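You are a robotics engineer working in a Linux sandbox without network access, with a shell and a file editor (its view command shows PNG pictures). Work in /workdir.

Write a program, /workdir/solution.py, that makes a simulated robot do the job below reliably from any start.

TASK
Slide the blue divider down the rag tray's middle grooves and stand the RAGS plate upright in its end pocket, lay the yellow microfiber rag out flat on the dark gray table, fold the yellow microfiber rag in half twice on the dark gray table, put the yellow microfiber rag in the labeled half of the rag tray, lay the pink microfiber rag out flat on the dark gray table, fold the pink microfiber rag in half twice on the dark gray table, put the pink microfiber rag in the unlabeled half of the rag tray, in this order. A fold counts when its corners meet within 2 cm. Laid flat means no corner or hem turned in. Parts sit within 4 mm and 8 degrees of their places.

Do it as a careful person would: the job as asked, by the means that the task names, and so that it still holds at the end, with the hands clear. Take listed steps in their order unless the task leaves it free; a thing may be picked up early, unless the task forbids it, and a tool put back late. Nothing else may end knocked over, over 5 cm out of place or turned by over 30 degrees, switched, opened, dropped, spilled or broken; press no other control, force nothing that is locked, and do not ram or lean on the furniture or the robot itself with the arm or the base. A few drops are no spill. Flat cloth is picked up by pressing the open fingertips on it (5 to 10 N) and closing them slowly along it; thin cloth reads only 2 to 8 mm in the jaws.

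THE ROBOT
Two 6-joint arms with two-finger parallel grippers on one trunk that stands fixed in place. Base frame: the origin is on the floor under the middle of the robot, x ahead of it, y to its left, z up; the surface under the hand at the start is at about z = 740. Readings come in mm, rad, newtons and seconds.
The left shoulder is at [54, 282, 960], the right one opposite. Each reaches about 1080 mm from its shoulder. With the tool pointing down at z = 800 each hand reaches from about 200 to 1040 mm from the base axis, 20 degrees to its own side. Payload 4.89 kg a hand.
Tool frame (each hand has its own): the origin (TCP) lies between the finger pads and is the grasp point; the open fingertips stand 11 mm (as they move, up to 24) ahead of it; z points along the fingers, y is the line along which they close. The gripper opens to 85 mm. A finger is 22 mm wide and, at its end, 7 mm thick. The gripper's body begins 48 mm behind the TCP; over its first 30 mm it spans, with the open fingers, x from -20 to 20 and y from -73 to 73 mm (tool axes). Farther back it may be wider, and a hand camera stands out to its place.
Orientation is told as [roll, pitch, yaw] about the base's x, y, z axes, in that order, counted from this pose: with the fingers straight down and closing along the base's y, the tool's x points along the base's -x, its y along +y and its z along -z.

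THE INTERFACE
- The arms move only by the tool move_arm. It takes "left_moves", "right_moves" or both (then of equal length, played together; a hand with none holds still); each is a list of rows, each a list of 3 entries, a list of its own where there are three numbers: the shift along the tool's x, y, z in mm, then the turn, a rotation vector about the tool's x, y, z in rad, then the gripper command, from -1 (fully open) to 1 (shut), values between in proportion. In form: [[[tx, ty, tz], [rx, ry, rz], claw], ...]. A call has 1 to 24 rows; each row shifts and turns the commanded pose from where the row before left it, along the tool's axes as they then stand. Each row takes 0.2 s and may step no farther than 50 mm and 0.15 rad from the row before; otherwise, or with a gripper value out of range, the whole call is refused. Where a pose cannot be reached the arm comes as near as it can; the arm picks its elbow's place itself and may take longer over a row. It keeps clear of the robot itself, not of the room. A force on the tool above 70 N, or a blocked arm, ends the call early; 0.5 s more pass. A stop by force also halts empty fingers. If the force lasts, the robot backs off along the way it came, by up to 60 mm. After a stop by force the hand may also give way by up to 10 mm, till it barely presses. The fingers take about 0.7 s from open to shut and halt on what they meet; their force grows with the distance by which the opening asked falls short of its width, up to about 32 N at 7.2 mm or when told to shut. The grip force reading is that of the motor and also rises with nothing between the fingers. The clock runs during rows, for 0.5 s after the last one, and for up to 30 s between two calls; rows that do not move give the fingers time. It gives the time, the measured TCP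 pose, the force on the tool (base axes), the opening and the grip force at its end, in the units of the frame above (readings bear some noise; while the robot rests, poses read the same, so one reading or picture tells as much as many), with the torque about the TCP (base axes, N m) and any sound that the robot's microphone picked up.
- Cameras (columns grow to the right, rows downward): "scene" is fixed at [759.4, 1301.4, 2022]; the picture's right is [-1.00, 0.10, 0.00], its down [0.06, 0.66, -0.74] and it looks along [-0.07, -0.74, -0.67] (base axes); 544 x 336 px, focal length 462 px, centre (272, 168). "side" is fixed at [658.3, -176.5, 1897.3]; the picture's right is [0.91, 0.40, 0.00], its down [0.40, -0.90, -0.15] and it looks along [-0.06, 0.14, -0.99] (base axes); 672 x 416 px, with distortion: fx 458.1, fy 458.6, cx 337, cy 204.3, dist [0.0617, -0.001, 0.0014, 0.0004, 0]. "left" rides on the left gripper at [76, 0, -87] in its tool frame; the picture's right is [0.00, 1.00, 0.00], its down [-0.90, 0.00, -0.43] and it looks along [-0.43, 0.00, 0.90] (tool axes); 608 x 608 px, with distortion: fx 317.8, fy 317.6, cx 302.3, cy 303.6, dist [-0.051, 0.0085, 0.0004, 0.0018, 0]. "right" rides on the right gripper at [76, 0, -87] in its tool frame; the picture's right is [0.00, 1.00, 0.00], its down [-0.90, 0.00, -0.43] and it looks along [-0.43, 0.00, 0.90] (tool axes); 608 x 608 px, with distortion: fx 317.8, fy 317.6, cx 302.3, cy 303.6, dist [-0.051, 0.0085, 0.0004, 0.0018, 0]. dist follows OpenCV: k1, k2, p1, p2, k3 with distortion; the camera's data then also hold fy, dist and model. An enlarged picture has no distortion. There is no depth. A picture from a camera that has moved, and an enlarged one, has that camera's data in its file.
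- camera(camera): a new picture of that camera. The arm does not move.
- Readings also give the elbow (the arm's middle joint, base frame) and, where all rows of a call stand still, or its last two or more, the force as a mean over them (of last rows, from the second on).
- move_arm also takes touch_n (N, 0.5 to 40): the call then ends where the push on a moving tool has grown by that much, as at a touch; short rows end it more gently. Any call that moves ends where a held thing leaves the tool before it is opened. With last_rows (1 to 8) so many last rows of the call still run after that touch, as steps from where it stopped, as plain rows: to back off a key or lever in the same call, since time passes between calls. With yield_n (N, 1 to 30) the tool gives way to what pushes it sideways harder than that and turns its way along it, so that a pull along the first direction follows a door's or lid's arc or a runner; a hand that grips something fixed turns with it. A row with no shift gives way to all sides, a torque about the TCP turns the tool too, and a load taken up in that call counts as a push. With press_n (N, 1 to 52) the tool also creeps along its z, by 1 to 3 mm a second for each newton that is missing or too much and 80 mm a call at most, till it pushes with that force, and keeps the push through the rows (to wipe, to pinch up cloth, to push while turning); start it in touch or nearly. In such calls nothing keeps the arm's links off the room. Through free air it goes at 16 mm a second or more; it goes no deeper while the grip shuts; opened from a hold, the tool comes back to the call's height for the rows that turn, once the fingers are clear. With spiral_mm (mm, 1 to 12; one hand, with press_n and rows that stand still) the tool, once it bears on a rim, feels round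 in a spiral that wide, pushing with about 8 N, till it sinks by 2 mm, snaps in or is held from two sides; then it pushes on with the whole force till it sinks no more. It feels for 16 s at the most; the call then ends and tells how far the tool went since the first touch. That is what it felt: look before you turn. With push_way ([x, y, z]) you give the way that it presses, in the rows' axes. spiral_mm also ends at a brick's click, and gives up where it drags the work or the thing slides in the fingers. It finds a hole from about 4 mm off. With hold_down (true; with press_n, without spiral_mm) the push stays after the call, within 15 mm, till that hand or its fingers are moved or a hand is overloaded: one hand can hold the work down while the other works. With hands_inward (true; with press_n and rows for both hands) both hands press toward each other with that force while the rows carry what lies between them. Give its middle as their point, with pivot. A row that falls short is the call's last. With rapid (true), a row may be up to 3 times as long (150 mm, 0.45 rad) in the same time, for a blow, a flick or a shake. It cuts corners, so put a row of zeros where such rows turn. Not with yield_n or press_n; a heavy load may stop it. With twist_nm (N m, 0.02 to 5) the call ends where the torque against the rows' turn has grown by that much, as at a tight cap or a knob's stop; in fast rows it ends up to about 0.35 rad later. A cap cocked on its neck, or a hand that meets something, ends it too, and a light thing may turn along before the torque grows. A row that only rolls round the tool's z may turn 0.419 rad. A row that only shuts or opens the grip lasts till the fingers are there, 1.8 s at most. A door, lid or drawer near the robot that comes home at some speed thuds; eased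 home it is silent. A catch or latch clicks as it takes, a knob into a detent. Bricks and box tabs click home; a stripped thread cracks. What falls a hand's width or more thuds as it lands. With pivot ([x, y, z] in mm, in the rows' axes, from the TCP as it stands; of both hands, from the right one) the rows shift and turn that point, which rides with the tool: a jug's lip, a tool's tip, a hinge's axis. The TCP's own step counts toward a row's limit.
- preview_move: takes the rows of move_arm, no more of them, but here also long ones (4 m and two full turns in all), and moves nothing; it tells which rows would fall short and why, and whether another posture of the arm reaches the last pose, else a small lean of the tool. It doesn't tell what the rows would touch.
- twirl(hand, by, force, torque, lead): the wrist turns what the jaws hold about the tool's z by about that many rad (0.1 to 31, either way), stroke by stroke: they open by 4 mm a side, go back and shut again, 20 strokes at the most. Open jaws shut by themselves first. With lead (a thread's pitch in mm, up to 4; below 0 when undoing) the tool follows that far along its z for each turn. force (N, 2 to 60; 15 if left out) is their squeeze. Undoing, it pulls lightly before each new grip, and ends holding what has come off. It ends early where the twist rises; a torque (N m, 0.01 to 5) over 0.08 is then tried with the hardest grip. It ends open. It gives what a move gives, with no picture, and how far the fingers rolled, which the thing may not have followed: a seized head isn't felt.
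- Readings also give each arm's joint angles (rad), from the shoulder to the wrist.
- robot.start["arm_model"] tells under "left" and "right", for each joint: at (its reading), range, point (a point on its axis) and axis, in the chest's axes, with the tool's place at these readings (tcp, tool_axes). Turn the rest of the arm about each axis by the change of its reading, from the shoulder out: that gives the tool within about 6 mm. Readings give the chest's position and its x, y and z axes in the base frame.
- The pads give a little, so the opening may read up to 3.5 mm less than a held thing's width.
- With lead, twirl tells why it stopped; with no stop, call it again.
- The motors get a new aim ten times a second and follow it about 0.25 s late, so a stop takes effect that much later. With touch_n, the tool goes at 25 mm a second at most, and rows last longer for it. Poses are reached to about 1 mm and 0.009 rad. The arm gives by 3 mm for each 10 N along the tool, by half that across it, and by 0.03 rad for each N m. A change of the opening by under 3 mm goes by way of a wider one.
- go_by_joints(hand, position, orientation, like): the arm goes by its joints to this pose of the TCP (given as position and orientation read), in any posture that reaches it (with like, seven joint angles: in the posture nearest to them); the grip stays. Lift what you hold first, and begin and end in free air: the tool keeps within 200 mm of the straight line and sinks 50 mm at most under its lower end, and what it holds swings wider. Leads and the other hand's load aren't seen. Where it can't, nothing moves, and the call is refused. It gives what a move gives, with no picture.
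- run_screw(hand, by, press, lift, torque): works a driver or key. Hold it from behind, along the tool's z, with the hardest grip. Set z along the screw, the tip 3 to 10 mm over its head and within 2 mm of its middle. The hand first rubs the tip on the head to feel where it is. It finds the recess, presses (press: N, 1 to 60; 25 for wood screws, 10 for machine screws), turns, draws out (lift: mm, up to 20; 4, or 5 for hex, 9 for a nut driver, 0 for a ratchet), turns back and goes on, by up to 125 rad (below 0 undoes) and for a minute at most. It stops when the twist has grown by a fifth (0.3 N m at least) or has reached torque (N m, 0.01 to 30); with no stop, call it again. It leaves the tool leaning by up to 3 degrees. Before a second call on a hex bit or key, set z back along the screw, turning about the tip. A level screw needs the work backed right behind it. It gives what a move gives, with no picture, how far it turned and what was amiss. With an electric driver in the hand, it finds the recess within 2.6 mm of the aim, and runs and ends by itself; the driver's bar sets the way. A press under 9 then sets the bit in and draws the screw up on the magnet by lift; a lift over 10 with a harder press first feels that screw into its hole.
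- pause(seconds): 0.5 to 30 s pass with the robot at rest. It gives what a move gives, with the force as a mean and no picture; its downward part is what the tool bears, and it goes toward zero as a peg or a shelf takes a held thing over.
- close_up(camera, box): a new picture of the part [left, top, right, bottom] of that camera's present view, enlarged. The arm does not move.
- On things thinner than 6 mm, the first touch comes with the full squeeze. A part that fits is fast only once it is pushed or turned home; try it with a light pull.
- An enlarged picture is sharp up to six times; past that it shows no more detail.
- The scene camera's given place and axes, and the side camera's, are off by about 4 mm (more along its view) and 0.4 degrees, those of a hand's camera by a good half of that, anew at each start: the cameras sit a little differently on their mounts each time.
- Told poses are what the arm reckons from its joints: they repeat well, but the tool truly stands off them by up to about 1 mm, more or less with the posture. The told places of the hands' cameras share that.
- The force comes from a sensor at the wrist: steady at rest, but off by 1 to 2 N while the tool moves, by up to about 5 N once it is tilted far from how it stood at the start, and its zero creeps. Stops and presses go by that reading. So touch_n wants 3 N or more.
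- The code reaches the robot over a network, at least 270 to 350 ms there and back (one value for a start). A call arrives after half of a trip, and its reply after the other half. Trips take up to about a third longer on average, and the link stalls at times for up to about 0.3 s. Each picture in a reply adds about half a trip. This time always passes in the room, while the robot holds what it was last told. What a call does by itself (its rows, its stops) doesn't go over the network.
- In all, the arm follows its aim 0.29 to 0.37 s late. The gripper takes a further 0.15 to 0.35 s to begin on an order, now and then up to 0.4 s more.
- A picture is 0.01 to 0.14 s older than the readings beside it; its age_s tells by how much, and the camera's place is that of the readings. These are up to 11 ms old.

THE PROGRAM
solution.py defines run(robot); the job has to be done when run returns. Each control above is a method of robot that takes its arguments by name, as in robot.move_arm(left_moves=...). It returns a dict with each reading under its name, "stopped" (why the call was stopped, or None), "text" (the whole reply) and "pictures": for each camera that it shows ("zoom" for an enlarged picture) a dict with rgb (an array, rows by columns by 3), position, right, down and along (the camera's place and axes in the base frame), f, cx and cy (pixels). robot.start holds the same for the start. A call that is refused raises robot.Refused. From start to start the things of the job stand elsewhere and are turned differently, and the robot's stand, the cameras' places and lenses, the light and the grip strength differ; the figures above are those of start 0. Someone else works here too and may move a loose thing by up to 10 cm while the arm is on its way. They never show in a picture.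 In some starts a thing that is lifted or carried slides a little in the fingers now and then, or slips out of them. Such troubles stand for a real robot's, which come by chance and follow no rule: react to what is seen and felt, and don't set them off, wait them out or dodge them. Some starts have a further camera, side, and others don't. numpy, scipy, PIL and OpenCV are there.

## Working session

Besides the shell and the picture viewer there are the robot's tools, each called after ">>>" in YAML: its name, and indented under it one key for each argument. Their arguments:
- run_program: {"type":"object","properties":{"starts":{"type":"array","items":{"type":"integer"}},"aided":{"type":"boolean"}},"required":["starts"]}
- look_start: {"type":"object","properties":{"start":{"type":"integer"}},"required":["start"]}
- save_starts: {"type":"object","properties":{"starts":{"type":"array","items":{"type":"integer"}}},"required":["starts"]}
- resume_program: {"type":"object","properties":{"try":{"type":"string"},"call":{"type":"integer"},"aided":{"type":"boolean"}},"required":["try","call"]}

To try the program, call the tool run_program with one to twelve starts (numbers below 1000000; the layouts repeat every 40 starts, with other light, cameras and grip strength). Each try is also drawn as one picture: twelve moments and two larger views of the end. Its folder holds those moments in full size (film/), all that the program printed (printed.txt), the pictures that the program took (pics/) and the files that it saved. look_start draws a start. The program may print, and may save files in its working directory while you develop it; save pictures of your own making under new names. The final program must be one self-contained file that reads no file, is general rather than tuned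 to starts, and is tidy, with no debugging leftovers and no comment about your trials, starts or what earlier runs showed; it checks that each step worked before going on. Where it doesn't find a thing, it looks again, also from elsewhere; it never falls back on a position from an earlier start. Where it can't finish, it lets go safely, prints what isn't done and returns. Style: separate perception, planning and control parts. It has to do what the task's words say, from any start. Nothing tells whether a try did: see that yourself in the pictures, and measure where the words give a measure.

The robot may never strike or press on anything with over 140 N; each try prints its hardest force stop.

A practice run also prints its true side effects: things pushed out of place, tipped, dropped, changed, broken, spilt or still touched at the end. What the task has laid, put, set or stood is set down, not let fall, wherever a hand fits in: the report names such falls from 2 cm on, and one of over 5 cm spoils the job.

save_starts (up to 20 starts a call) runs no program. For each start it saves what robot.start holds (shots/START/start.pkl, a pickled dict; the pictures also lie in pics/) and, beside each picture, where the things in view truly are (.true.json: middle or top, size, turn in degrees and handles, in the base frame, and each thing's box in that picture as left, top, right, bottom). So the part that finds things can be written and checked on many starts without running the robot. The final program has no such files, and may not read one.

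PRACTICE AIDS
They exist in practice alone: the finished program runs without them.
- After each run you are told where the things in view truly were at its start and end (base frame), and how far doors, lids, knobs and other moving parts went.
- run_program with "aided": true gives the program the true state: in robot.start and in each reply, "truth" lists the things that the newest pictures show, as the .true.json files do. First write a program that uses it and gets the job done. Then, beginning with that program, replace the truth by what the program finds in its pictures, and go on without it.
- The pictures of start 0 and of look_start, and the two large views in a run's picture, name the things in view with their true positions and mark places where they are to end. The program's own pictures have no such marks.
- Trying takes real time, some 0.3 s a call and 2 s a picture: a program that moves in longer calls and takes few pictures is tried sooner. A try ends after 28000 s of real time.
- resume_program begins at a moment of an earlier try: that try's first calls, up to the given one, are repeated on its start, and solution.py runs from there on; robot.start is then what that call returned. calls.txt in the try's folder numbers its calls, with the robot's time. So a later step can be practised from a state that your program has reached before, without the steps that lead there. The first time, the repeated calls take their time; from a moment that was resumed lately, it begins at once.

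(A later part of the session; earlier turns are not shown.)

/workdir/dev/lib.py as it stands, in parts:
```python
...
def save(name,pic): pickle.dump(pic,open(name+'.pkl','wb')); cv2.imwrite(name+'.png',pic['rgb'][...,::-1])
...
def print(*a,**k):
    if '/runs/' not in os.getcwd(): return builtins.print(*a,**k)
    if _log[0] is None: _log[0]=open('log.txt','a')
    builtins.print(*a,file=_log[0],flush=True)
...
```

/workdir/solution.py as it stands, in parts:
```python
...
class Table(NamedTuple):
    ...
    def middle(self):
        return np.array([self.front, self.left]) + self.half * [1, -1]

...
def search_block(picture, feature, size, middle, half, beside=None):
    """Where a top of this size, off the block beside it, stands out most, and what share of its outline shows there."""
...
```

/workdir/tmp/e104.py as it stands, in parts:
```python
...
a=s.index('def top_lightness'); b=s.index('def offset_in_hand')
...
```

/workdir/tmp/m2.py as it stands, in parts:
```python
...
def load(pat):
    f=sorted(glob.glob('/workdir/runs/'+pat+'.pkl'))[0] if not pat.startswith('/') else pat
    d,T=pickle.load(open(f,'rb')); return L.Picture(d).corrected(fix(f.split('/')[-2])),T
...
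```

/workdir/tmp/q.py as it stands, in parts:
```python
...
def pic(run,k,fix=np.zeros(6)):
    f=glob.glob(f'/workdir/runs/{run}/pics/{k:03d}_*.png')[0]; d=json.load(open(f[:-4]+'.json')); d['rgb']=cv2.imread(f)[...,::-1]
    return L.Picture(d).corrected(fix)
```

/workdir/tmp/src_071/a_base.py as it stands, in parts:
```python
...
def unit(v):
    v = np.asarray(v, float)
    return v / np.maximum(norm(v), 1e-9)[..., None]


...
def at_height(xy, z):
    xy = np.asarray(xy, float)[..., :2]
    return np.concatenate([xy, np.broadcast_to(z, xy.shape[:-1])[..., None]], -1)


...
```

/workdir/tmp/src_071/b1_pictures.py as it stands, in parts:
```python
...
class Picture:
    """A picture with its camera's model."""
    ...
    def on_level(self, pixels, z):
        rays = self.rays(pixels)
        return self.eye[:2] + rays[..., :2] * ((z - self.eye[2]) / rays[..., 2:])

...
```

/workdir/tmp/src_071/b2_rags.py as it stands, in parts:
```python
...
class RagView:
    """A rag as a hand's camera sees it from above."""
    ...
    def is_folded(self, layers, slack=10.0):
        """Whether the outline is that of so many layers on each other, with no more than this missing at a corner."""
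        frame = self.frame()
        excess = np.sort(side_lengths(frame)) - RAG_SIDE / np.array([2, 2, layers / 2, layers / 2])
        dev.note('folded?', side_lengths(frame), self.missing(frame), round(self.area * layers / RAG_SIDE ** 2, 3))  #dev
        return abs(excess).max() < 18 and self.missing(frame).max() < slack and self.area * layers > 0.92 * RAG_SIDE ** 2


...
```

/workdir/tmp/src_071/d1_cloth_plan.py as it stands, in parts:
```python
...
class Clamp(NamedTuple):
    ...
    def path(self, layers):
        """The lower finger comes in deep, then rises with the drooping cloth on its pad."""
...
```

View /workdir/v/a.png

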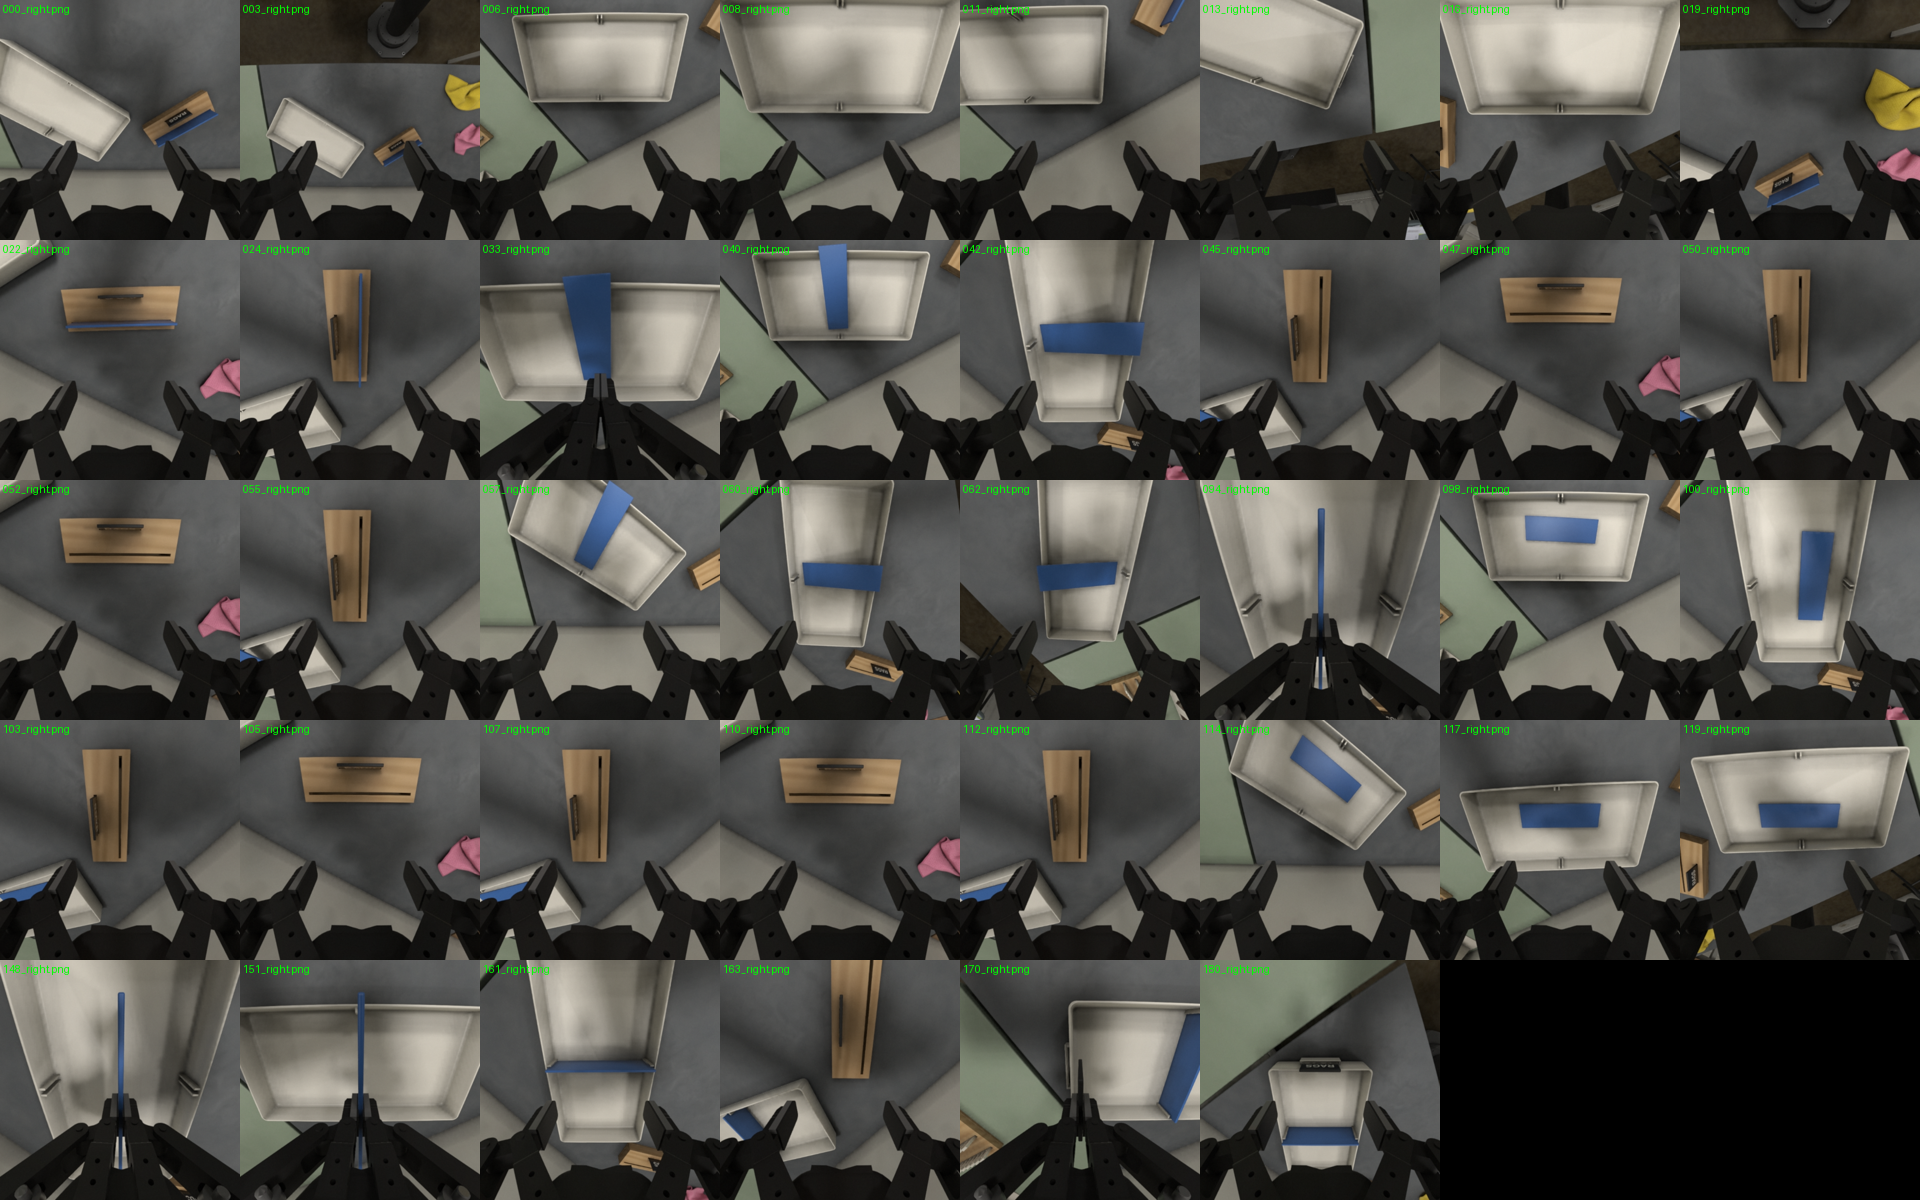

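View /workdir/v/b.png

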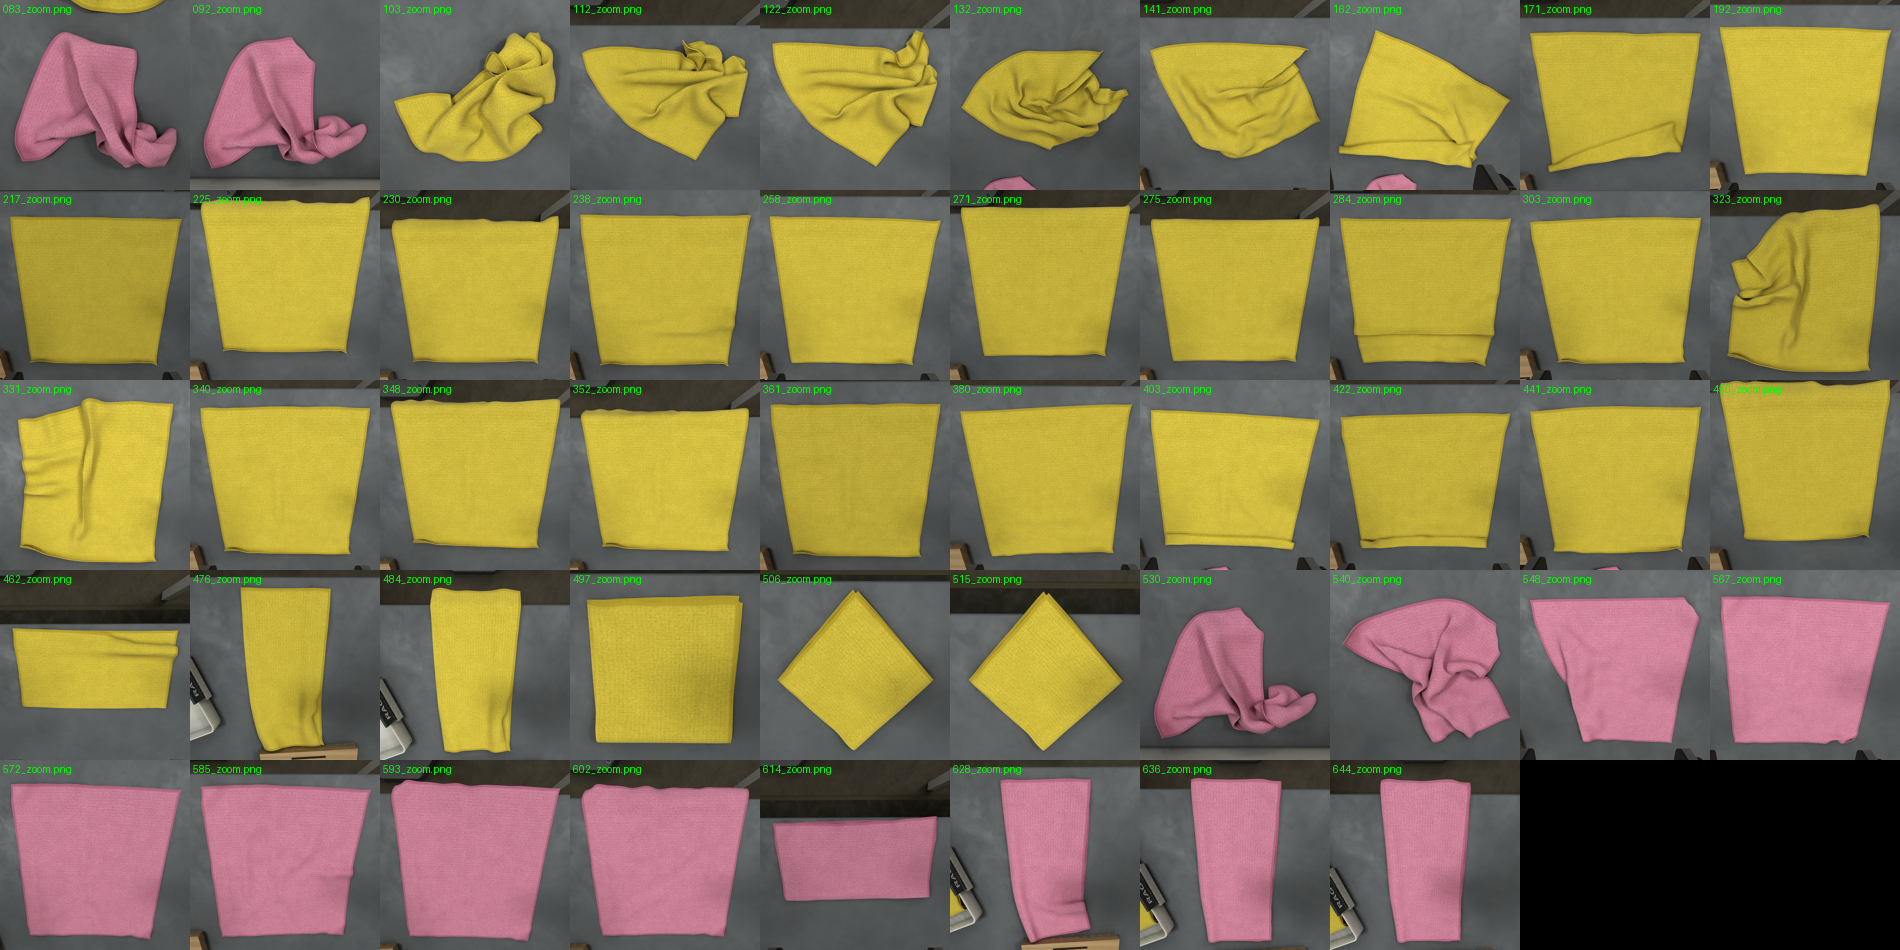

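```bash
cd /workdir; sed -n 140,175p src/b2_rags.py; cat tmp/q8.py; cat tmp/q.py; sed -n '/    def view(/,/^    def /p' src/f1_cloth_ctl.py; sed -n '/    def put_away/,$p' src/f1_cloth_ctl.py
```

```text
            if abs(meets[:, 2]).min() > 0.5:
                corners = meets[:, :2] / meets[:, 2:]
        corners = corners[np.argsort(heading(corners - corners.mean(0)))]
        return np.roll(corners, -np.argmax(corners @ turned(way, np.pi / 4)), 0)

    def missing(self, corners):
        """How far the outline stays from each of these corners."""
        return norm(self.outline - corners[:, None]).min(1)

    def tuck(self):
        """How much shadow line, at the worst corner, shows an upper layer's corner turned under. A pleat runs on."""
        frame, run = self.frame(), np.arange(0, 90, 0.5)
        inner, outer = np.minimum.outer(run, run), np.maximum.outer(run, run)
        weights = ((inner > 9) & (inner < 40)) * (1.0 * (outer < 48) - (outer > 56))
        scores = []
        for before, corner, after in zip(np.roll(frame, 1, 0), frame, np.roll(frame, -1, 0)):
            points = corner + run[:, None, None] * unit(before - corner) + run[:, None] * unit(after - corner)
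            light = self.picture.colours(at_height(points, TABLE_Z + 2))[..., 0].astype(np.float32)
            lines = cv2.morphologyEx(np.log(cv2.GaussianBlur(light, (0, 0), 1) + 2), cv2.MORPH_BLACKHAT, np.ones((11, 11)))
            scores.append((weights * np.maximum(lines - 0.07, 0)).sum() / 4)
        return max(scores)

    def is_square(self):
        """Whether the rag shows its whole square with its hem, but perhaps for the corners."""
        return (side_lengths(self.frame()).min() > 0.95 * RAG_SIDE and self.area > 0.92 * RAG_SIDE ** 2
                and self.hem.mean() > 0.8)

    def is_flat(self):
        frame = self.frame()  #dev
        dev.note('flat?', side_lengths(frame), self.missing(frame), round(self.area / RAG_SIDE ** 2, 3), round(self.hem.mean(), 2))  #dev
        return self.is_square() and self.area > 0.97 * RAG_SIDE ** 2 and self.missing(self.frame()).max() < 8

    def is_folded(self, layers, slack=10.0):
        """Whether the outline is that of so many layers on each other, with no more than this missing at a corner."""
        frame = self.frame()
        excess = np.sort(side_lengths(frame)) - RAG_SIDE / np.array([2, 2, layers / 2, layers / 2])
from q import *
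import pickle, multiprocessing as mp
def view_of(p,colour):
    m=p.on_level(p.size/2,742); return L.RagView(p,colour,m)
def step(view,depth=9,zone=62):
    top=L.TopView(view.picture,view.centroid,190,grain=0.5)
    g=np.log(cv2.GaussianBlur(L.brightness(top.rgb),(0,0),1.0)+2)
    dark=cv2.morphologyEx(g,cv2.MORPH_BLACKHAT,np.ones((11,11)))
    out=[];crops=[]
    fr=view.frame()
    for i,c in enumerate(fr):
        a,b=L.unit(fr[i-1]-c),L.unit(fr[(i+1)%4]-c)
        u=np.arange(0,zone,0.5); P=c+u[:,None,None]*a+u[None,:,None]*b
        px=(top.half-(P-top.middle)/top.grain)[...,::-1].astype(np.float32)
        d=cv2.remap(dark,px[...,0],px[...,1],1); im=cv2.remap(top.rgb,px[...,0],px[...,1],1)
        k=int(depth*2); dd=d[k:,k:]
        out.append(float(np.clip(dd-0.10,0,None).sum()/4)); crops.append(im)
    return out,crops
def one(job):
    name,p,colour=job
    try:
        p=L.Picture(pickle.load(open(p,'rb'))[0]) if isinstance(p,str) else pic(*p)
        v=view_of(p,colour)
        lay=2 if v.is_folded(2) else 4 if v.is_folded(4) else 0
        if not lay: return None
        s,c=step(v); i=int(np.argmax(s)); return name,lay,v.tuck(),c[i]
    except Exception as e: return None
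if __name__=='__main__':
    jobs=[(f.split('runs/')[1].replace('_start','/')[:-4],f,'yellow' if f[-5]=='Y' else 'pink') for f in sorted(glob.glob('/workdir/runs/*/*fold_[YP].pkl')) if int(f.split('runs/')[1][:3])>=38]
    jobs+=[(f'31/{k}',('067_start31',k),'pink') for k in (298,311,319,333)]
    with mp.Pool(2) as p: R=[r for r in p.map(one,jobs) if r]
    pickle.dump(R,open('q8.pkl','wb'))
    R.sort(key=lambda r:-r[2]); print(len(R)); ims=[]
    for r in R[:24]:
        im=cv2.resize(r[3][...,::-1].copy(),(186,186)); cv2.putText(im,r[0][:14],(2,165),0,0.45,(0,0,0),1);cv2.putText(im,f'{r[1]} {r[2]:.1f}',(2,182),0,0.5,(0,0,0),1); ims.append(im)
    cv2.imwrite('/workdir/v/a.png',np.vstack([np.hstack(ims[i:i+8]) for i in range(0,24,8)]))
import sys,glob,json,importlib.util,numpy as np,cv2,os
np.set_printoptions(precision=2,suppress=True,linewidth=200)
src=''.join(open(f).read() for f in sorted(glob.glob('/workdir/src/[a-g]*.py')))
src=''.join(l for l in src.splitlines(True) if not l.rstrip().endswith('#dev'))
import types; L=types.ModuleType('L'); sys.modules['L']=L; exec(compile(src,'L','exec'),L.__dict__)
def truth(n):
    T={}
    for f in glob.glob(f'/workdir/shots/{n%40}/pics/*.true.json'):
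        j=json.load(open(f)); j=j if isinstance(j,list) else j.get('things',j)
        T.update({t['name']:t for t in j})
    return T
def scene(n):
    T=truth(n); tab=np.array(T['dark gray table']['top']); table=L.Table(tab[0]-300,tab[1]+615)
    lab,unl=(np.array(T[k+' half of the rag tray']['top'][:2]) for k in('labeled','unlabeled'))
    a=np.radians(T['rag tray']['yaw']+90); a=a if L.direction(a)@(lab-unl)>0 else a+np.pi
    tray=L.Block(np.array(T['rag tray']['centre'][:2])-4.5*L.direction(a),a,L.TRAY_SIZE)
    dv,pl=(np.array(T[k]['centre'][:2]) for k in('tray divider','label plate')); a=np.radians(T['tray divider']['yaw'])
    a=a if L.across(L.direction(a))@(pl-dv)>0 else a+np.pi
    return table,tray,L.Block((dv+pl)/2,a,L.HOLDER_SIZE)
def pic(run,k,fix=np.zeros(6)):
    f=glob.glob(f'/workdir/runs/{run}/pics/{k:03d}_*.png')[0]; d=json.load(open(f[:-4]+'.json')); d['rgb']=cv2.imread(f)[...,::-1]
    return L.Picture(d).corrected(fix)
    def view(self):
        """Looks at the rag from right above, wherever it has got to."""
        for _ in range(3):
            over = self.middle
            self.arms.go({"left": viewpoint("left", at_height(over + [5, 0], TABLE_Z), 305)})
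            wide = self.arms.look("left")
            outline = rag_outline(wide, self.colour, over, 400, 2.0)
            self.middle = box_middle(self.scene.find_rag(self.colour) if outline is None else outline)
            if outline is not None and norm(self.middle - over) < 75:
                break
        else:
            raise Trouble(f"the {self.colour} rag can't be seen from above")
        margin = outline + 22 * unit(outline - self.middle)
        view = RagView(self.arms.look("left", wide.box_round(at_height(margin, TABLE_Z))), self.colour, self.middle)
        dev.keep(dev.caller() + '_' + self.colour[0].upper(), self.colour)  #dev
        return view

    def holds(self, hands):
    def put_away(self, labeled):
        """Flattens, folds and stows the rag. After trouble it goes on from the way in which the rag then lies."""
        def go_on(attempt):
            try:
                view = self.view() if self.layers > 1 else None
                if view is None or not view.is_folded(self.layers):
                    view = self.lay_flat(attempt)
                while self.layers < 4:
                    view = self.fold(view, attempt)
                self.stow(view, labeled, attempt % 3)
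            finally:
                self.set_down()

        retried(go_on, 6)
        self.check_stowed(labeled)
```

```bash
cd /workdir/tmp; cat > q17.py <<'E'
from q import *
import pickle, multiprocessing as mp
def tuck(self, lo=9, hi=40, far=48, sub=56, th=0.07):
    frame, run = self.frame(), np.arange(0, 90, 0.5)
    inner, outer = np.minimum.outer(run, run), np.maximum.outer(run, run)
    out=[]
    for before, corner, after in zip(np.roll(frame, 1, 0), frame, np.roll(frame, -1, 0)):
        points = corner + run[:, None, None] * L.unit(before - corner) + run[:, None] * L.unit(after - corner)
        rgb=self.picture.colours(L.at_height(points, L.TABLE_Z + 2))
        light = rgb[..., 0].astype(np.float32)
        lines = cv2.morphologyEx(np.log(cv2.GaussianBlur(light, (0, 0), 1) + 2), cv2.MORPH_BLACKHAT, np.ones((11, 11)))
        out.append((lines,rgb))
    return out
def one(job):
    name,p,colours=job
    for colour in colours:
        try:
            P=L.Picture(pickle.load(open(p,'rb'))[0]) if isinstance(p,str) else pic(*p)
            v=L.RagView(P,colour,P.on_level(P.size/2,742))
            if v.is_folded(4): return name,v.tuck(),tuck(v)
        except Exception as e: pass
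if __name__=='__main__':
    jobs=[(f.split('runs/')[1].replace('_start','/')[:-4],f,['yellow' if f[-5]=='Y' else 'pink']) for f in sorted(glob.glob('/workdir/runs/*/*fold_[YP].pkl')) if int(f.split('runs/')[1][:3])>=38]
    for d in sorted(glob.glob('/workdir/runs/06[79]_*')+glob.glob('/workdir/runs/071_*')):
        for f in sorted(glob.glob(d+'/pics/*zoom.png')):
            im=cv2.imread(f); 
            if 0.8<im.shape[0]/im.shape[1]<1.25:
                k=int(os.path.basename(f)[:3]); r=os.path.basename(d); c=im[im.shape[0]//2,im.shape[1]//2].astype(int)
                jobs.append((r.replace('_start','/')+f'/{k}',(r,k),['yellow' if c[1]>c[0]+25 else 'pink']))
    print(len(jobs))
    with mp.Pool(2) as p: R=[r for r in p.map(one,jobs) if r]
    pickle.dump(R,open('q17.pkl','wb'))
    R.sort(key=lambda r:-r[1]); print(len(R)); print([(r[0],round(float(r[1]),1)) for r in R[:40]]); print([(r[0],round(float(r[1]),1)) for r in R if '2271' in r[0]])
E
time timeout 280 python3 q17.py
```

```text
1123
272
[('043/2/17_fold_Y', 6.6), ('041/9/15_fold_Y', 6.1), ('067/31/349', 5.5), ('067/31/341', 4.5), ('067/31/333', 3.6), ('071/7810/330', 3.5), ('071/7810/322', 2.9), ('071/2271/406', 2.8), ('071/2271/388', 2.8), ('071/2271/398', 2.5), ('040/7/24_fold_Y', 2.4), ('043/9/18_fold_Y', 2.3), ('044/165/53_fold_P', 2.2), ('041/139/15_fold_P', 2.0), ('041/45/15_fold_P', 1.9), ('051/247/65_fold_P', 1.5), ('040/10/25_fold_Y', 0.9), ('040/83/29_fold_Y', 0.8), ('064/66/56_fold_P', 0.7), ('041/18/19_fold_Y', 0.7), ('044/167/29_fold_Y', 0.6), ('069/75/349', 0.6), ('071/7810/313', 0.3), ('043/48/25_fold_P', 0.3), ('069/75/340', 0.3), ('064/62/56_fold_P', 0.2), ('053/23/36_fold_Y', 0.2), ('069/75/358', 0.1), ('044/168/49_fold_P', 0.1), ('044/172/54_fold_P', 0.0), ('040/98/28_fold_Y', 0.0),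 ('067/36/522', 0.0), ('044/166/29_fold_Y', 0.0), ('044/167/48_fold_P', 0.0), ('071/6769/433', 0.0), ('071/2271/264', 0.0), ('067/30/402', 0.0), ('064/65/57_fold_P', 0.0), ('041/98/16_fold_Y', 0.0), ('064/68/52_fold_P', 0.0)]
[('071/2271/406', 2.8), ('071/2271/388', 2.8), ('071/2271/398', 2.5), ('071/2271/264', 0.0), ('071/2271/256', 0.0), ('071/2271/246', -0.0)]
real	3m39.507s
user	6m3.176s
sys	0m43.536s
```

```bash
cd /workdir/tmp; cat > q18.py <<'E'
from q import *
import pickle
R=pickle.load(open('q17.pkl','rb')); R.sort(key=lambda r:-r[1]); ims=[]
run=np.arange(0,90,0.5); inner,outer=np.minimum.outer(run,run),np.maximum.outer(run,run); w=((inner>9)&(inner<40))*(1.0*(outer<48)-(outer>56))
for r in R[:24]:
    l,rgb=max(r[2],key=lambda c:(w*np.maximum(c[0]-0.07,0)).sum())
    im=cv2.resize(np.clip(rgb,0,255).astype(np.uint8)[...,::-1].copy(),(230,230)); cv2.putText(im,r[0][:18],(2,205),0,0.5,(0,0,0),1);cv2.putText(im,f'{r[1]:.1f}',(2,224),0,0.6,(0,0,0),1); ims.append(im)
cv2.imwrite('/workdir/v/a.png',np.vstack([np.hstack(ims[i:i+8]) for i in range(0,24,8)]))
E
python3 q18.py; cd ../runs; for d in 040_start7 043_start9 044_start165 041_start139 041_start45 051_start247 040_start10 040_start83 064_start66; do echo "== $d"; cat $d/printed.txt $d/log.txt 2>/dev/null | grep -i "folded\|spread" | cut -c1-260 | tail -4; done
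```

```text
== 040_start7
[257.0 #142] spread:1554 n=18 l [648, 131, 778] F[0.2, -0.5, -0.3] w1.9 r [646, -114, 778] F[-1.3, 0.1, 0.0] w1.6
[259.9 #143] spread:1556 n=10 l [691, 143, 830] F[0.7, -0.8, -0.4] w26.4 r [691, -126, 832] F[-0.2, -0.1, -0.6] w25.7
folded [146.1 298.2 146.5 297.8] [0.5 4.  2.5 1.1]
folded [149.7 147.3 157.  150. ] [3.5 2.5 7.3 7.5]
== 043_start9
[130.8 #61] spread:1612 n=18 l [649, 266, 779] F[0.7, -0.4, 0.3] w1.5 r [649, 26, 777] F[-0.7, 1.3, -0.5] w1.5
[133.8 #62] spread:1613 n=10 l [690, 277, 832] F[0.5, 0.0, 0.8] w25.8 r [691, 16, 830] F[-0.5, 0.3, -0.8] w25.8
folded [146.9 297.6 147.2 295.9] [1.5 1.1 1.2 4.2]
folded [150.5 149.7 150.5 150.7] [3.9 1.3 1.1 1.8]
== 044_start165
[622.4 #291] spread:1703 n=10 l [741, 188, 832] F[-0.7, -0.1, -1.0] w25.6 r [741, -86, 831] F[0.2, -1.2, 0.0] w26.3
folded? [152.6 302.2 145.5 297.7] [3.9 1.7 1.8 6.4] 1.031
folded? [150.  149.9 152.7 158.6] [0.8 1.3 0.2 7.2] 1.079
folded? [153.1 153.1 151.6 151.3] [6.6 2.7 2.8 1.3] 1.07
== 041_start139
[161.7 #68] spread:1588 n=18 l [700, 381, 779] F[0.1, 0.4, 0.8] w2.1 r [700, 146, 778] F[-0.6, 0.1, -0.3] w2.1
[165.8 #69] spread:1589 n=10 l [742, 393, 834] F[0.3, 0.5, -0.1] w25.9 r [742, 134, 833] F[-0.3, 0.0, -0.5] w26.2
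folded [145.3 293.6 144.  294.3] [0.9 0.6 1.3 0.4]
folded [144.6 151.3 148.3 148.6] [2.3 4.  1.6 3.8]
== 041_start45
[144.7 #68] spread:1588 n=18 l [699, 174, 778] F[-0.5, -1.8, 0.0] w1.7 r [698, -73, 778] F[0.2, 1.6, 0.6] w1.7
[147.7 #69] spread:1589 n=10 l [741, 183, 831] F[0.0, -0.2, -1.0] w26.4 r [741, -83, 830] F[-0.1, -0.1, -0.2] w25.7
folded [148.7 299.5 147.4 298.9] [2.  0.2 0.3 0.6]
folded [150.5 154.  150.9 153.8] [4.3 2.4 1.3 2. ]
== 051_start247
[745.4 #339] spread:2093 n=10 l [691, 147, 831] F[-0.8, -1.1, -0.1] w26.0 r [691, -125, 831] F[0.4, -0.6, -0.6] w26.5
folded? [150.4 299.3 145.1 297. ] [3.9 1.4 0.9 2.3] 1.022
folded? [150.9 148.7 151.2 155. ] [6.3 1.7 1.7 1.1] 1.063
folded? [153.1 153.2 153.7 151.4] [3.9 1.7 2.2 5.8] 1.08
== 040_start10
[265.0 #142] spread:1554 n=18 l [850, 130, 777] F[0.0, -0.5, 0.5] w1.7 r [850, -111, 778] F[0.2, -0.5, -0.7] w2.9
[267.9 #143] spread:1556 n=10 l [892, 144, 830] F[0.7, 0.0, 0.0] w26.1 r [892, -124, 831] F[-0.2, -0.1, -0.9] w26.4
folded [148.  302.6 150.9 301.9] [6.  1.4 1.4 2.6]
folded [147.2 151.7 156.9 152.4] [5.2 1.7 5.1 5.7]
== 040_start83
[296.6 #158] spread:1554 n=18 l [799, 369, 776] F[0.2, 0.7, 0.0] w1.6 r [789, 130, 775] F[-0.7, 0.4, 0.3] w1.6
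[299.6 #159] spread:1556 n=10 l [841, 382, 832] F[0.0, 0.8, -0.1] w25.9 r [835, 120, 834] F[0.3, 0.2, -0.2] w25.6
folded [150.  296.6 147.  299.8] [1.8 4.3 2.8 1. ]
folded [148.8 150.1 151.9 151.4] [3.7 1.  2.1 3.3]
== 064_start66
[543.0 #257] spread:2209 n=10 l [741, 320, 833] F[1.8, 0.8, -1.0] w26.4 r [741, 54, 830] F[-0.1, -0.2, -0.7] w25.9
folded? [150.5 301.9 148.  300.2] [3.  0.5 1.3 0.5] 1.041
folded? [153.1 152.1 151.3 160.7] [3.5 2.4 0.8 4.9] 1.096
folded? [154.9 150.4 153.  150. ] [6.6 2.4 2.8 1.5] 1.065
```

View /workdir/v/a.png

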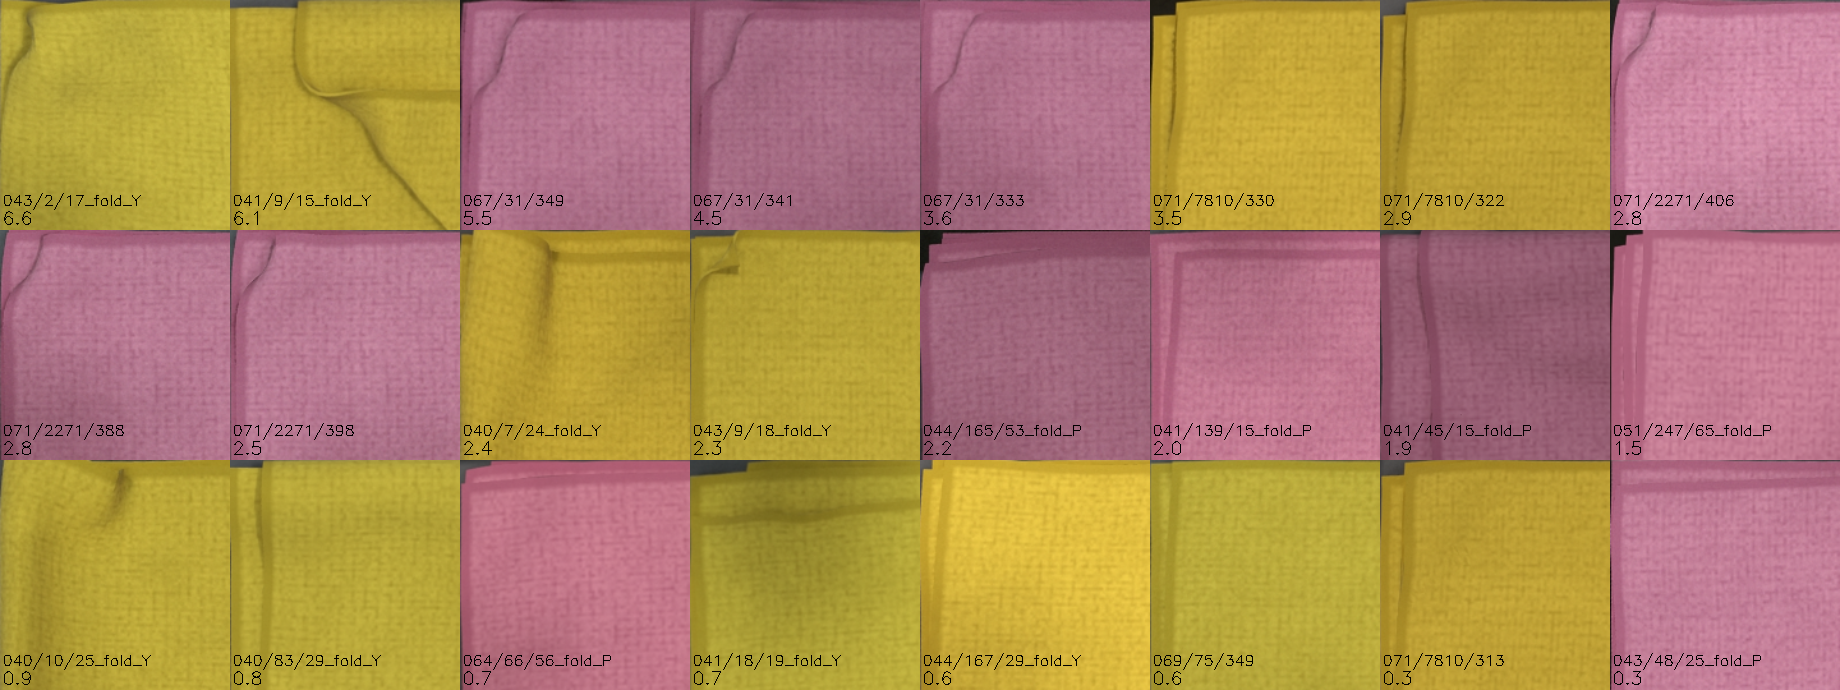

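```bash
cd /workdir; for f in $(grep -l "corners don't meet" runs/0[4-7]*/log.txt runs/0[4-7]*/printed.txt 2>/dev/null); do echo "$f: $(grep -c "corners don't meet" $f) | $(grep -B4 "corners don't meet" $f | grep "^folded" | cut -c1-40 | tr '\n' ' ') | $(tail -2 $(dirname $f)/printed.txt | cut -c1-90 | tr '\n' ' ')"; done
```

```text
runs/051_start253/log.txt: 1 | folded? [150.8 149.5 151.7 161.5] [ 1.5   | 
runs/067_start35/printed.txt: 1 |  | Stopped: the rag's corners don't meet. Not done: flatten, fold and stow the yellow rag; flatten, fold and stow the pink rag. 
```

```bash
cd /workdir; grep -n -A70 "corners don't meet" runs/051_start253/log.txt | grep -v "^[0-9]*-\[" | cut -c1-170 | head -40; echo ...; tail -4 runs/051_start253/log.txt | cut -c1-200; cat runs/051_start253/printed.txt | cut -c1-900 | tail -5; ls dev; grep -n "opt" dev/*.py src/*.py | cut -c1-200 | head -20
```

```text
491:RETRY go_on the rag's corners don't meet
493-TOP 253 76_layflat_P 0.27 758 [[497,91,744],[497,83,741],[509,99,746],[505,96,744]] sides [9, 8, 20, 5] max 20
494-flat? [150.7 149.5 152.1 161.7] [ 1.9  1.   0.4 11.1] 0.271 0.5
501-TOP 253 77_layflat_P 0.27 758 [[558,91,744],[558,83,741],[569,99,745],[566,96,744]] sides [9, 8, 19, 4] max 19
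502-flat? [150.3 149.6 151.4 161.3] [ 2.1  1.2  0.5 10.9] 0.27 0.51
503-draw 1.96 308 [-156.1 -139.9] 107 107 0.84 False False 0
511-TOP 253 78_layflat_P 0.28 757 [[647,128,745],[652,122,741],[649,143,745],[648,138,744]] sides [10, 8, 21, 5] max 21
512-flat? [162.3 148.7 149.6 151.3] [10.9  1.2  1.1  1.1] 0.269 0.52
513-draw 2.1 307 [  -2.3 -208.7] 107 107 0.01 False True 0
520-TOP 253 79_layflat_P 0.27 761 [[579,124,745],[587,127,741],[565,143,742],[573,132,744]] sides [10, 9, 27, 13] max 27
521-flat? [165.2 141.4 147.4 150.2] [11.8  0.2  2.6  3.2] 0.262 0.53
522-draw 2.06 314 [ 142.4 -166.8] 103 103 -0.71 False False 0
529-TOP 253 80_layflat_P 0.27 761 [[649,121,745],[657,119,741],[651,145,742],[650,131,744]] sides [10, 9, 26, 14] max 26
530-flat? [167.9 142.1 147.9 151.9] [12.4  0.7  2.7  2.4] 0.267 0.54
531-draw 2.12 315 [   5.8 -219.3] 105 105 -0.03 False True 0
538-TOP 253 81_layflat_P 0.28 759 [[566,139,745],[571,134,741],[593,181,741],[569,155,743]] sides [16, 8, 51, 35] max 51
539-flat? [145.7 149.7 153.7 189.3] [ 3.9  2.4  5.5 25.5] 0.283 0.54
540-draw 1.96 208 [ -12.7 -186.9] 24 24 0.07 False True 0
548-TOP 253 82_layflat_P 0.35 768 [[517,153,742],[523,147,741],[571,269,742],[541,257,743]] sides [106, 8, 131, 32] max 131
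549-flat? [245.1 152.9 168.4 231.9] [71.2  3.8 21.2  6.5] 0.353 0.52
556-TOP 253 83_layflat_P 0.35 766 [[588,154,742],[594,148,741],[642,269,741],[612,257,742]] sides [105, 8, 130, 32] max 130
557-flat? [246.9 153.4 160.7 235.1] [73.3  1.5 20.5  0.3] 0.351 0.52
558-draw 2.12 334 [ -33.2 -260.9] 78 78 0.13 True True 0
559-clamps [503.39, 250.0, 25.0, -1.57, 0.0, 0.7, -0.2] [503.39, 10.0, 25.0, 1.57, 0.0, 0.7, -0.2]
...
[1858.8 #872] look_from:1503 n=5 l [479, 430, 1000] F[1.0, 0.1, 0.3] w85.1 r [710, -367, 980] F[0.2, -0.6, 0.3] w85.1
TOP 253 127_tray_P 0.26 759 [[572,-458,745],[574,-452,750],[576,-450,752],[592,-451,745]] sides [21, 8, 3, 17] max 21
folded? [147.9 150.5 154.4 152.1] [3.9 1.7 2.3 4.5] 1.056
[1861.9 #874] run:2309 n=6 l [480, 430, 1000] F[0.8, -0.4, 0.7] w85.1 r [480, -431, 1000] F[0.6, -0.4, -0.3] w85.1
__pycache__
devlog.py
exp.py
fake.py
fv.py
head.py
hv.py
jm.py
lg.sh
lib.py
lint.py
res.sh
rows.py
t1.py
t_a.py
t_b.py
t_c.py
t_d.py
t_f.py
t_fold.py
t_k.py
t_p2.py
t_pr.py
t_r.py
tv.py
dev/devlog.py:3:var=n//40; opt={}; seen={}; truth={}; _f=[None]; count=[0]; robot=None
dev/devlog.py:4:np.set_printoptions(precision=1,suppress=True,linewidth=200)
dev/devlog.py:8:def moved(arms,paths,rows,why,options):
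dev/devlog.py:12:    note(f"[{r['clock']:.1f} #{robot.calls}] {f.f_code.co_name}:{f.f_lineno} n={rows}",*options,*[f"{h[0]} {np.round(r[h+'_position']).astype(int).tolist()} F{r[h+'_ft_force']} w{r[h+
dev/head.py:7:        s.tray=Block(np.array(tr['centre'][:2]),np.radians(tr['yaw']),np.array([196,393,50.])); s.holder=Block((np.array(dv['centre'])+T['label plate']['centre'])[:2]/2,np.radians(dv['ya
dev/t_f.py:28:    A,S,W=prefix(robot); dev.opt['pinch']=[(22,50,25,0),(42,40,0,0),(55,50,0,0),(45,40,0,14)][dev.var]
dev/t_k.py:34:    A,S,W,spot,look=prefix(robot); dev.opt['slant']=0.0
dev/t_p2.py:17:    F,w,n,e=[(12,56,12,1),(25,56,12,0),(12,76,16,0),(6,56,12,1)][k%4]; dev.opt['edge']=e
src/a_base.py:13:from scipy import ndimage, optimize
src/b3_blocks.py:154:    x = optimize.least_squares(misfit, np.zeros(9), loss="soft_l1", f_scale=0.25).x
src/b4_slabs.py:137:        fit = optimize.least_squares(misfit, x, args=(standard(face.pattern, blur), blur), max_nfev=15)
src/d0_part_plan.py:72:    return min(costs, key=lambda option: option[0])[1] if costs else None
src/d0_part_plan.py:142:    options = []
src/d0_part_plan.py:147:            options.append((part is PLATE and flips[0] != flips[1], travel, flips))
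src/d0_part_plan.py:148:    if not options:
src/d0_part_plan.py:150:    return min(options)[-1]
src/d1_cloth_plan.py:106:    options = []
src/d1_cloth_plan.py:112:        options.append([path for path in paths if followable(hand, path, blocks)])
src/d1_cloth_plan.py:113:    for pair in sorted(itertools.product(*options), key=lambda pair: sum(norm(path[0].lean) for path in pair)):
src/e1_arms.py:47:    def move(self, paths, speed=220, **options):
```

```bash
cd /workdir/tmp; cat > q19.py <<'E'
from q import *
from PIL import Image, ImageDraw
import multiprocessing as mp
rows=[]
for s in (2271,7697,7810,5877,6769,4338,3442,4114,4900):
    fs=sorted(glob.glob(f'/workdir/runs/071_start{s}/pics/*.png')); z=min(int(os.path.basename(f)[:3]) for f in fs if 'zoom' in f)
    r=[f for f in fs if 'right' in f and int(os.path.basename(f)[:3])<z]; print(s,z,len(r)); rows.append((s,r[-13:]))
W=146; im=Image.new('RGB',(W*13,W*9))
for j,(s,r) in enumerate(rows):
    for i,f in enumerate(r):
        t=Image.open(f).convert('RGB').resize((W,W)); ImageDraw.Draw(t).text((3,3),f'{s} {os.path.basename(f)[:3]}',fill=(0,255,0)); im.paste(t,(i*W,j*W))
im.save('/workdir/v/a.png')
def go(job):
    s,k,near=job
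    try:
        t,sc=L.search_block(pic(f'071_start{s}',k),L.brightness,L.TRAY_SIZE,np.array(near,float),120)
        return s,k,t.middle.round().tolist(),round(np.degrees(t.angle)%180),round(float(sc),2)
    except Exception as e: return s,k,None
jobs=[(s,int(os.path.basename(f)[:3]),n) for s,n in((7810,(735,-383)),(5877,(602,-155))) for f in sorted(glob.glob(f'/workdir/runs/071_start{s}/pics/*right.png'))[:9]]
with mp.Pool(2) as p:
    for r in p.map(go,jobs): print(r)
E
timeout 120 python3 q19.py; head -14 ../runs/071_start7810/calls.txt | tr '\n' ';'; echo; head -14 ../runs/071_start5877/calls.txt | tr '\n' ';'; cd ..; cmp solution.py tmp/final_071.py && cmp solution.py runs/071_start4900/solution.py && echo "tested file in place"
```

```text
2271 70 15
7697 98 19
7810 83 17
5877 71 15
6769 89 18
4338 83 17
3442 71 15
4114 70 15
4900 75 15
(7810, 0, [723.0, -287.0], 95, 0.49)
(7810, 3, [720.0, -308.0], 95, 0.46)
(7810, 6, [729.0, -422.0], 96, 0.37)
(7810, 8, [723.0, -314.0], 95, 0.21)
(7810, 11, [717.0, -305.0], 97, 0.32)
(7810, 13, [726.0, -455.0], 94, 0.29)
(7810, 16, [741.0, -305.0], 94, 0.19)
(7810, 19, [741.0, -479.0], 97, 0.12)
(7810, 22, [744.0, -449.0], 96, 0.07)
(5877, 0, [605.0, -239.0], 88, 0.43)
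(5877, 3, [608.0, -224.0], 87, 0.4)
(5877, 6, [611.0, -161.0], 88, 0.4)
(5877, 8, [620.0, -38.0], 88, 0.21)
(5877, 11, [611.0, -212.0], 87, 0.22)
(5877, 13, [617.0, -35.0], 89, 0.19)
(5877, 16, [611.0, -224.0], 88, 0.2)
(5877, 19, [611.0, -236.0], 89, 0.32)
(5877, 22, [722.0, -35.0], 0, 0.0)
1 1.9 s move_arm;2 2.2 s camera;3 2.7 s camera;4 6.9 s move_arm;5 7.3 s camera;6 10.7 s move_arm;7 11.1 s camera;8 13.1 s move_arm;9 13.5 s camera;10 17.1 s move_arm;11 17.5 s camera;12 19.7 s move_arm;13 20.1 s camera;14 23.9 s move_arm;
1 1.9 s move_arm;2 2.3 s camera;3 2.9 s camera;4 6.8 s move_arm;5 7.1 s camera;6 10.6 s move_arm;7 11.1 s camera;8 13.1 s move_arm;9 13.4 s camera;10 16.9 s move_arm;11 17.3 s camera;12 22.5 s move_arm;13 22.9 s camera;14 26.8 s move_arm;tested file in place
```

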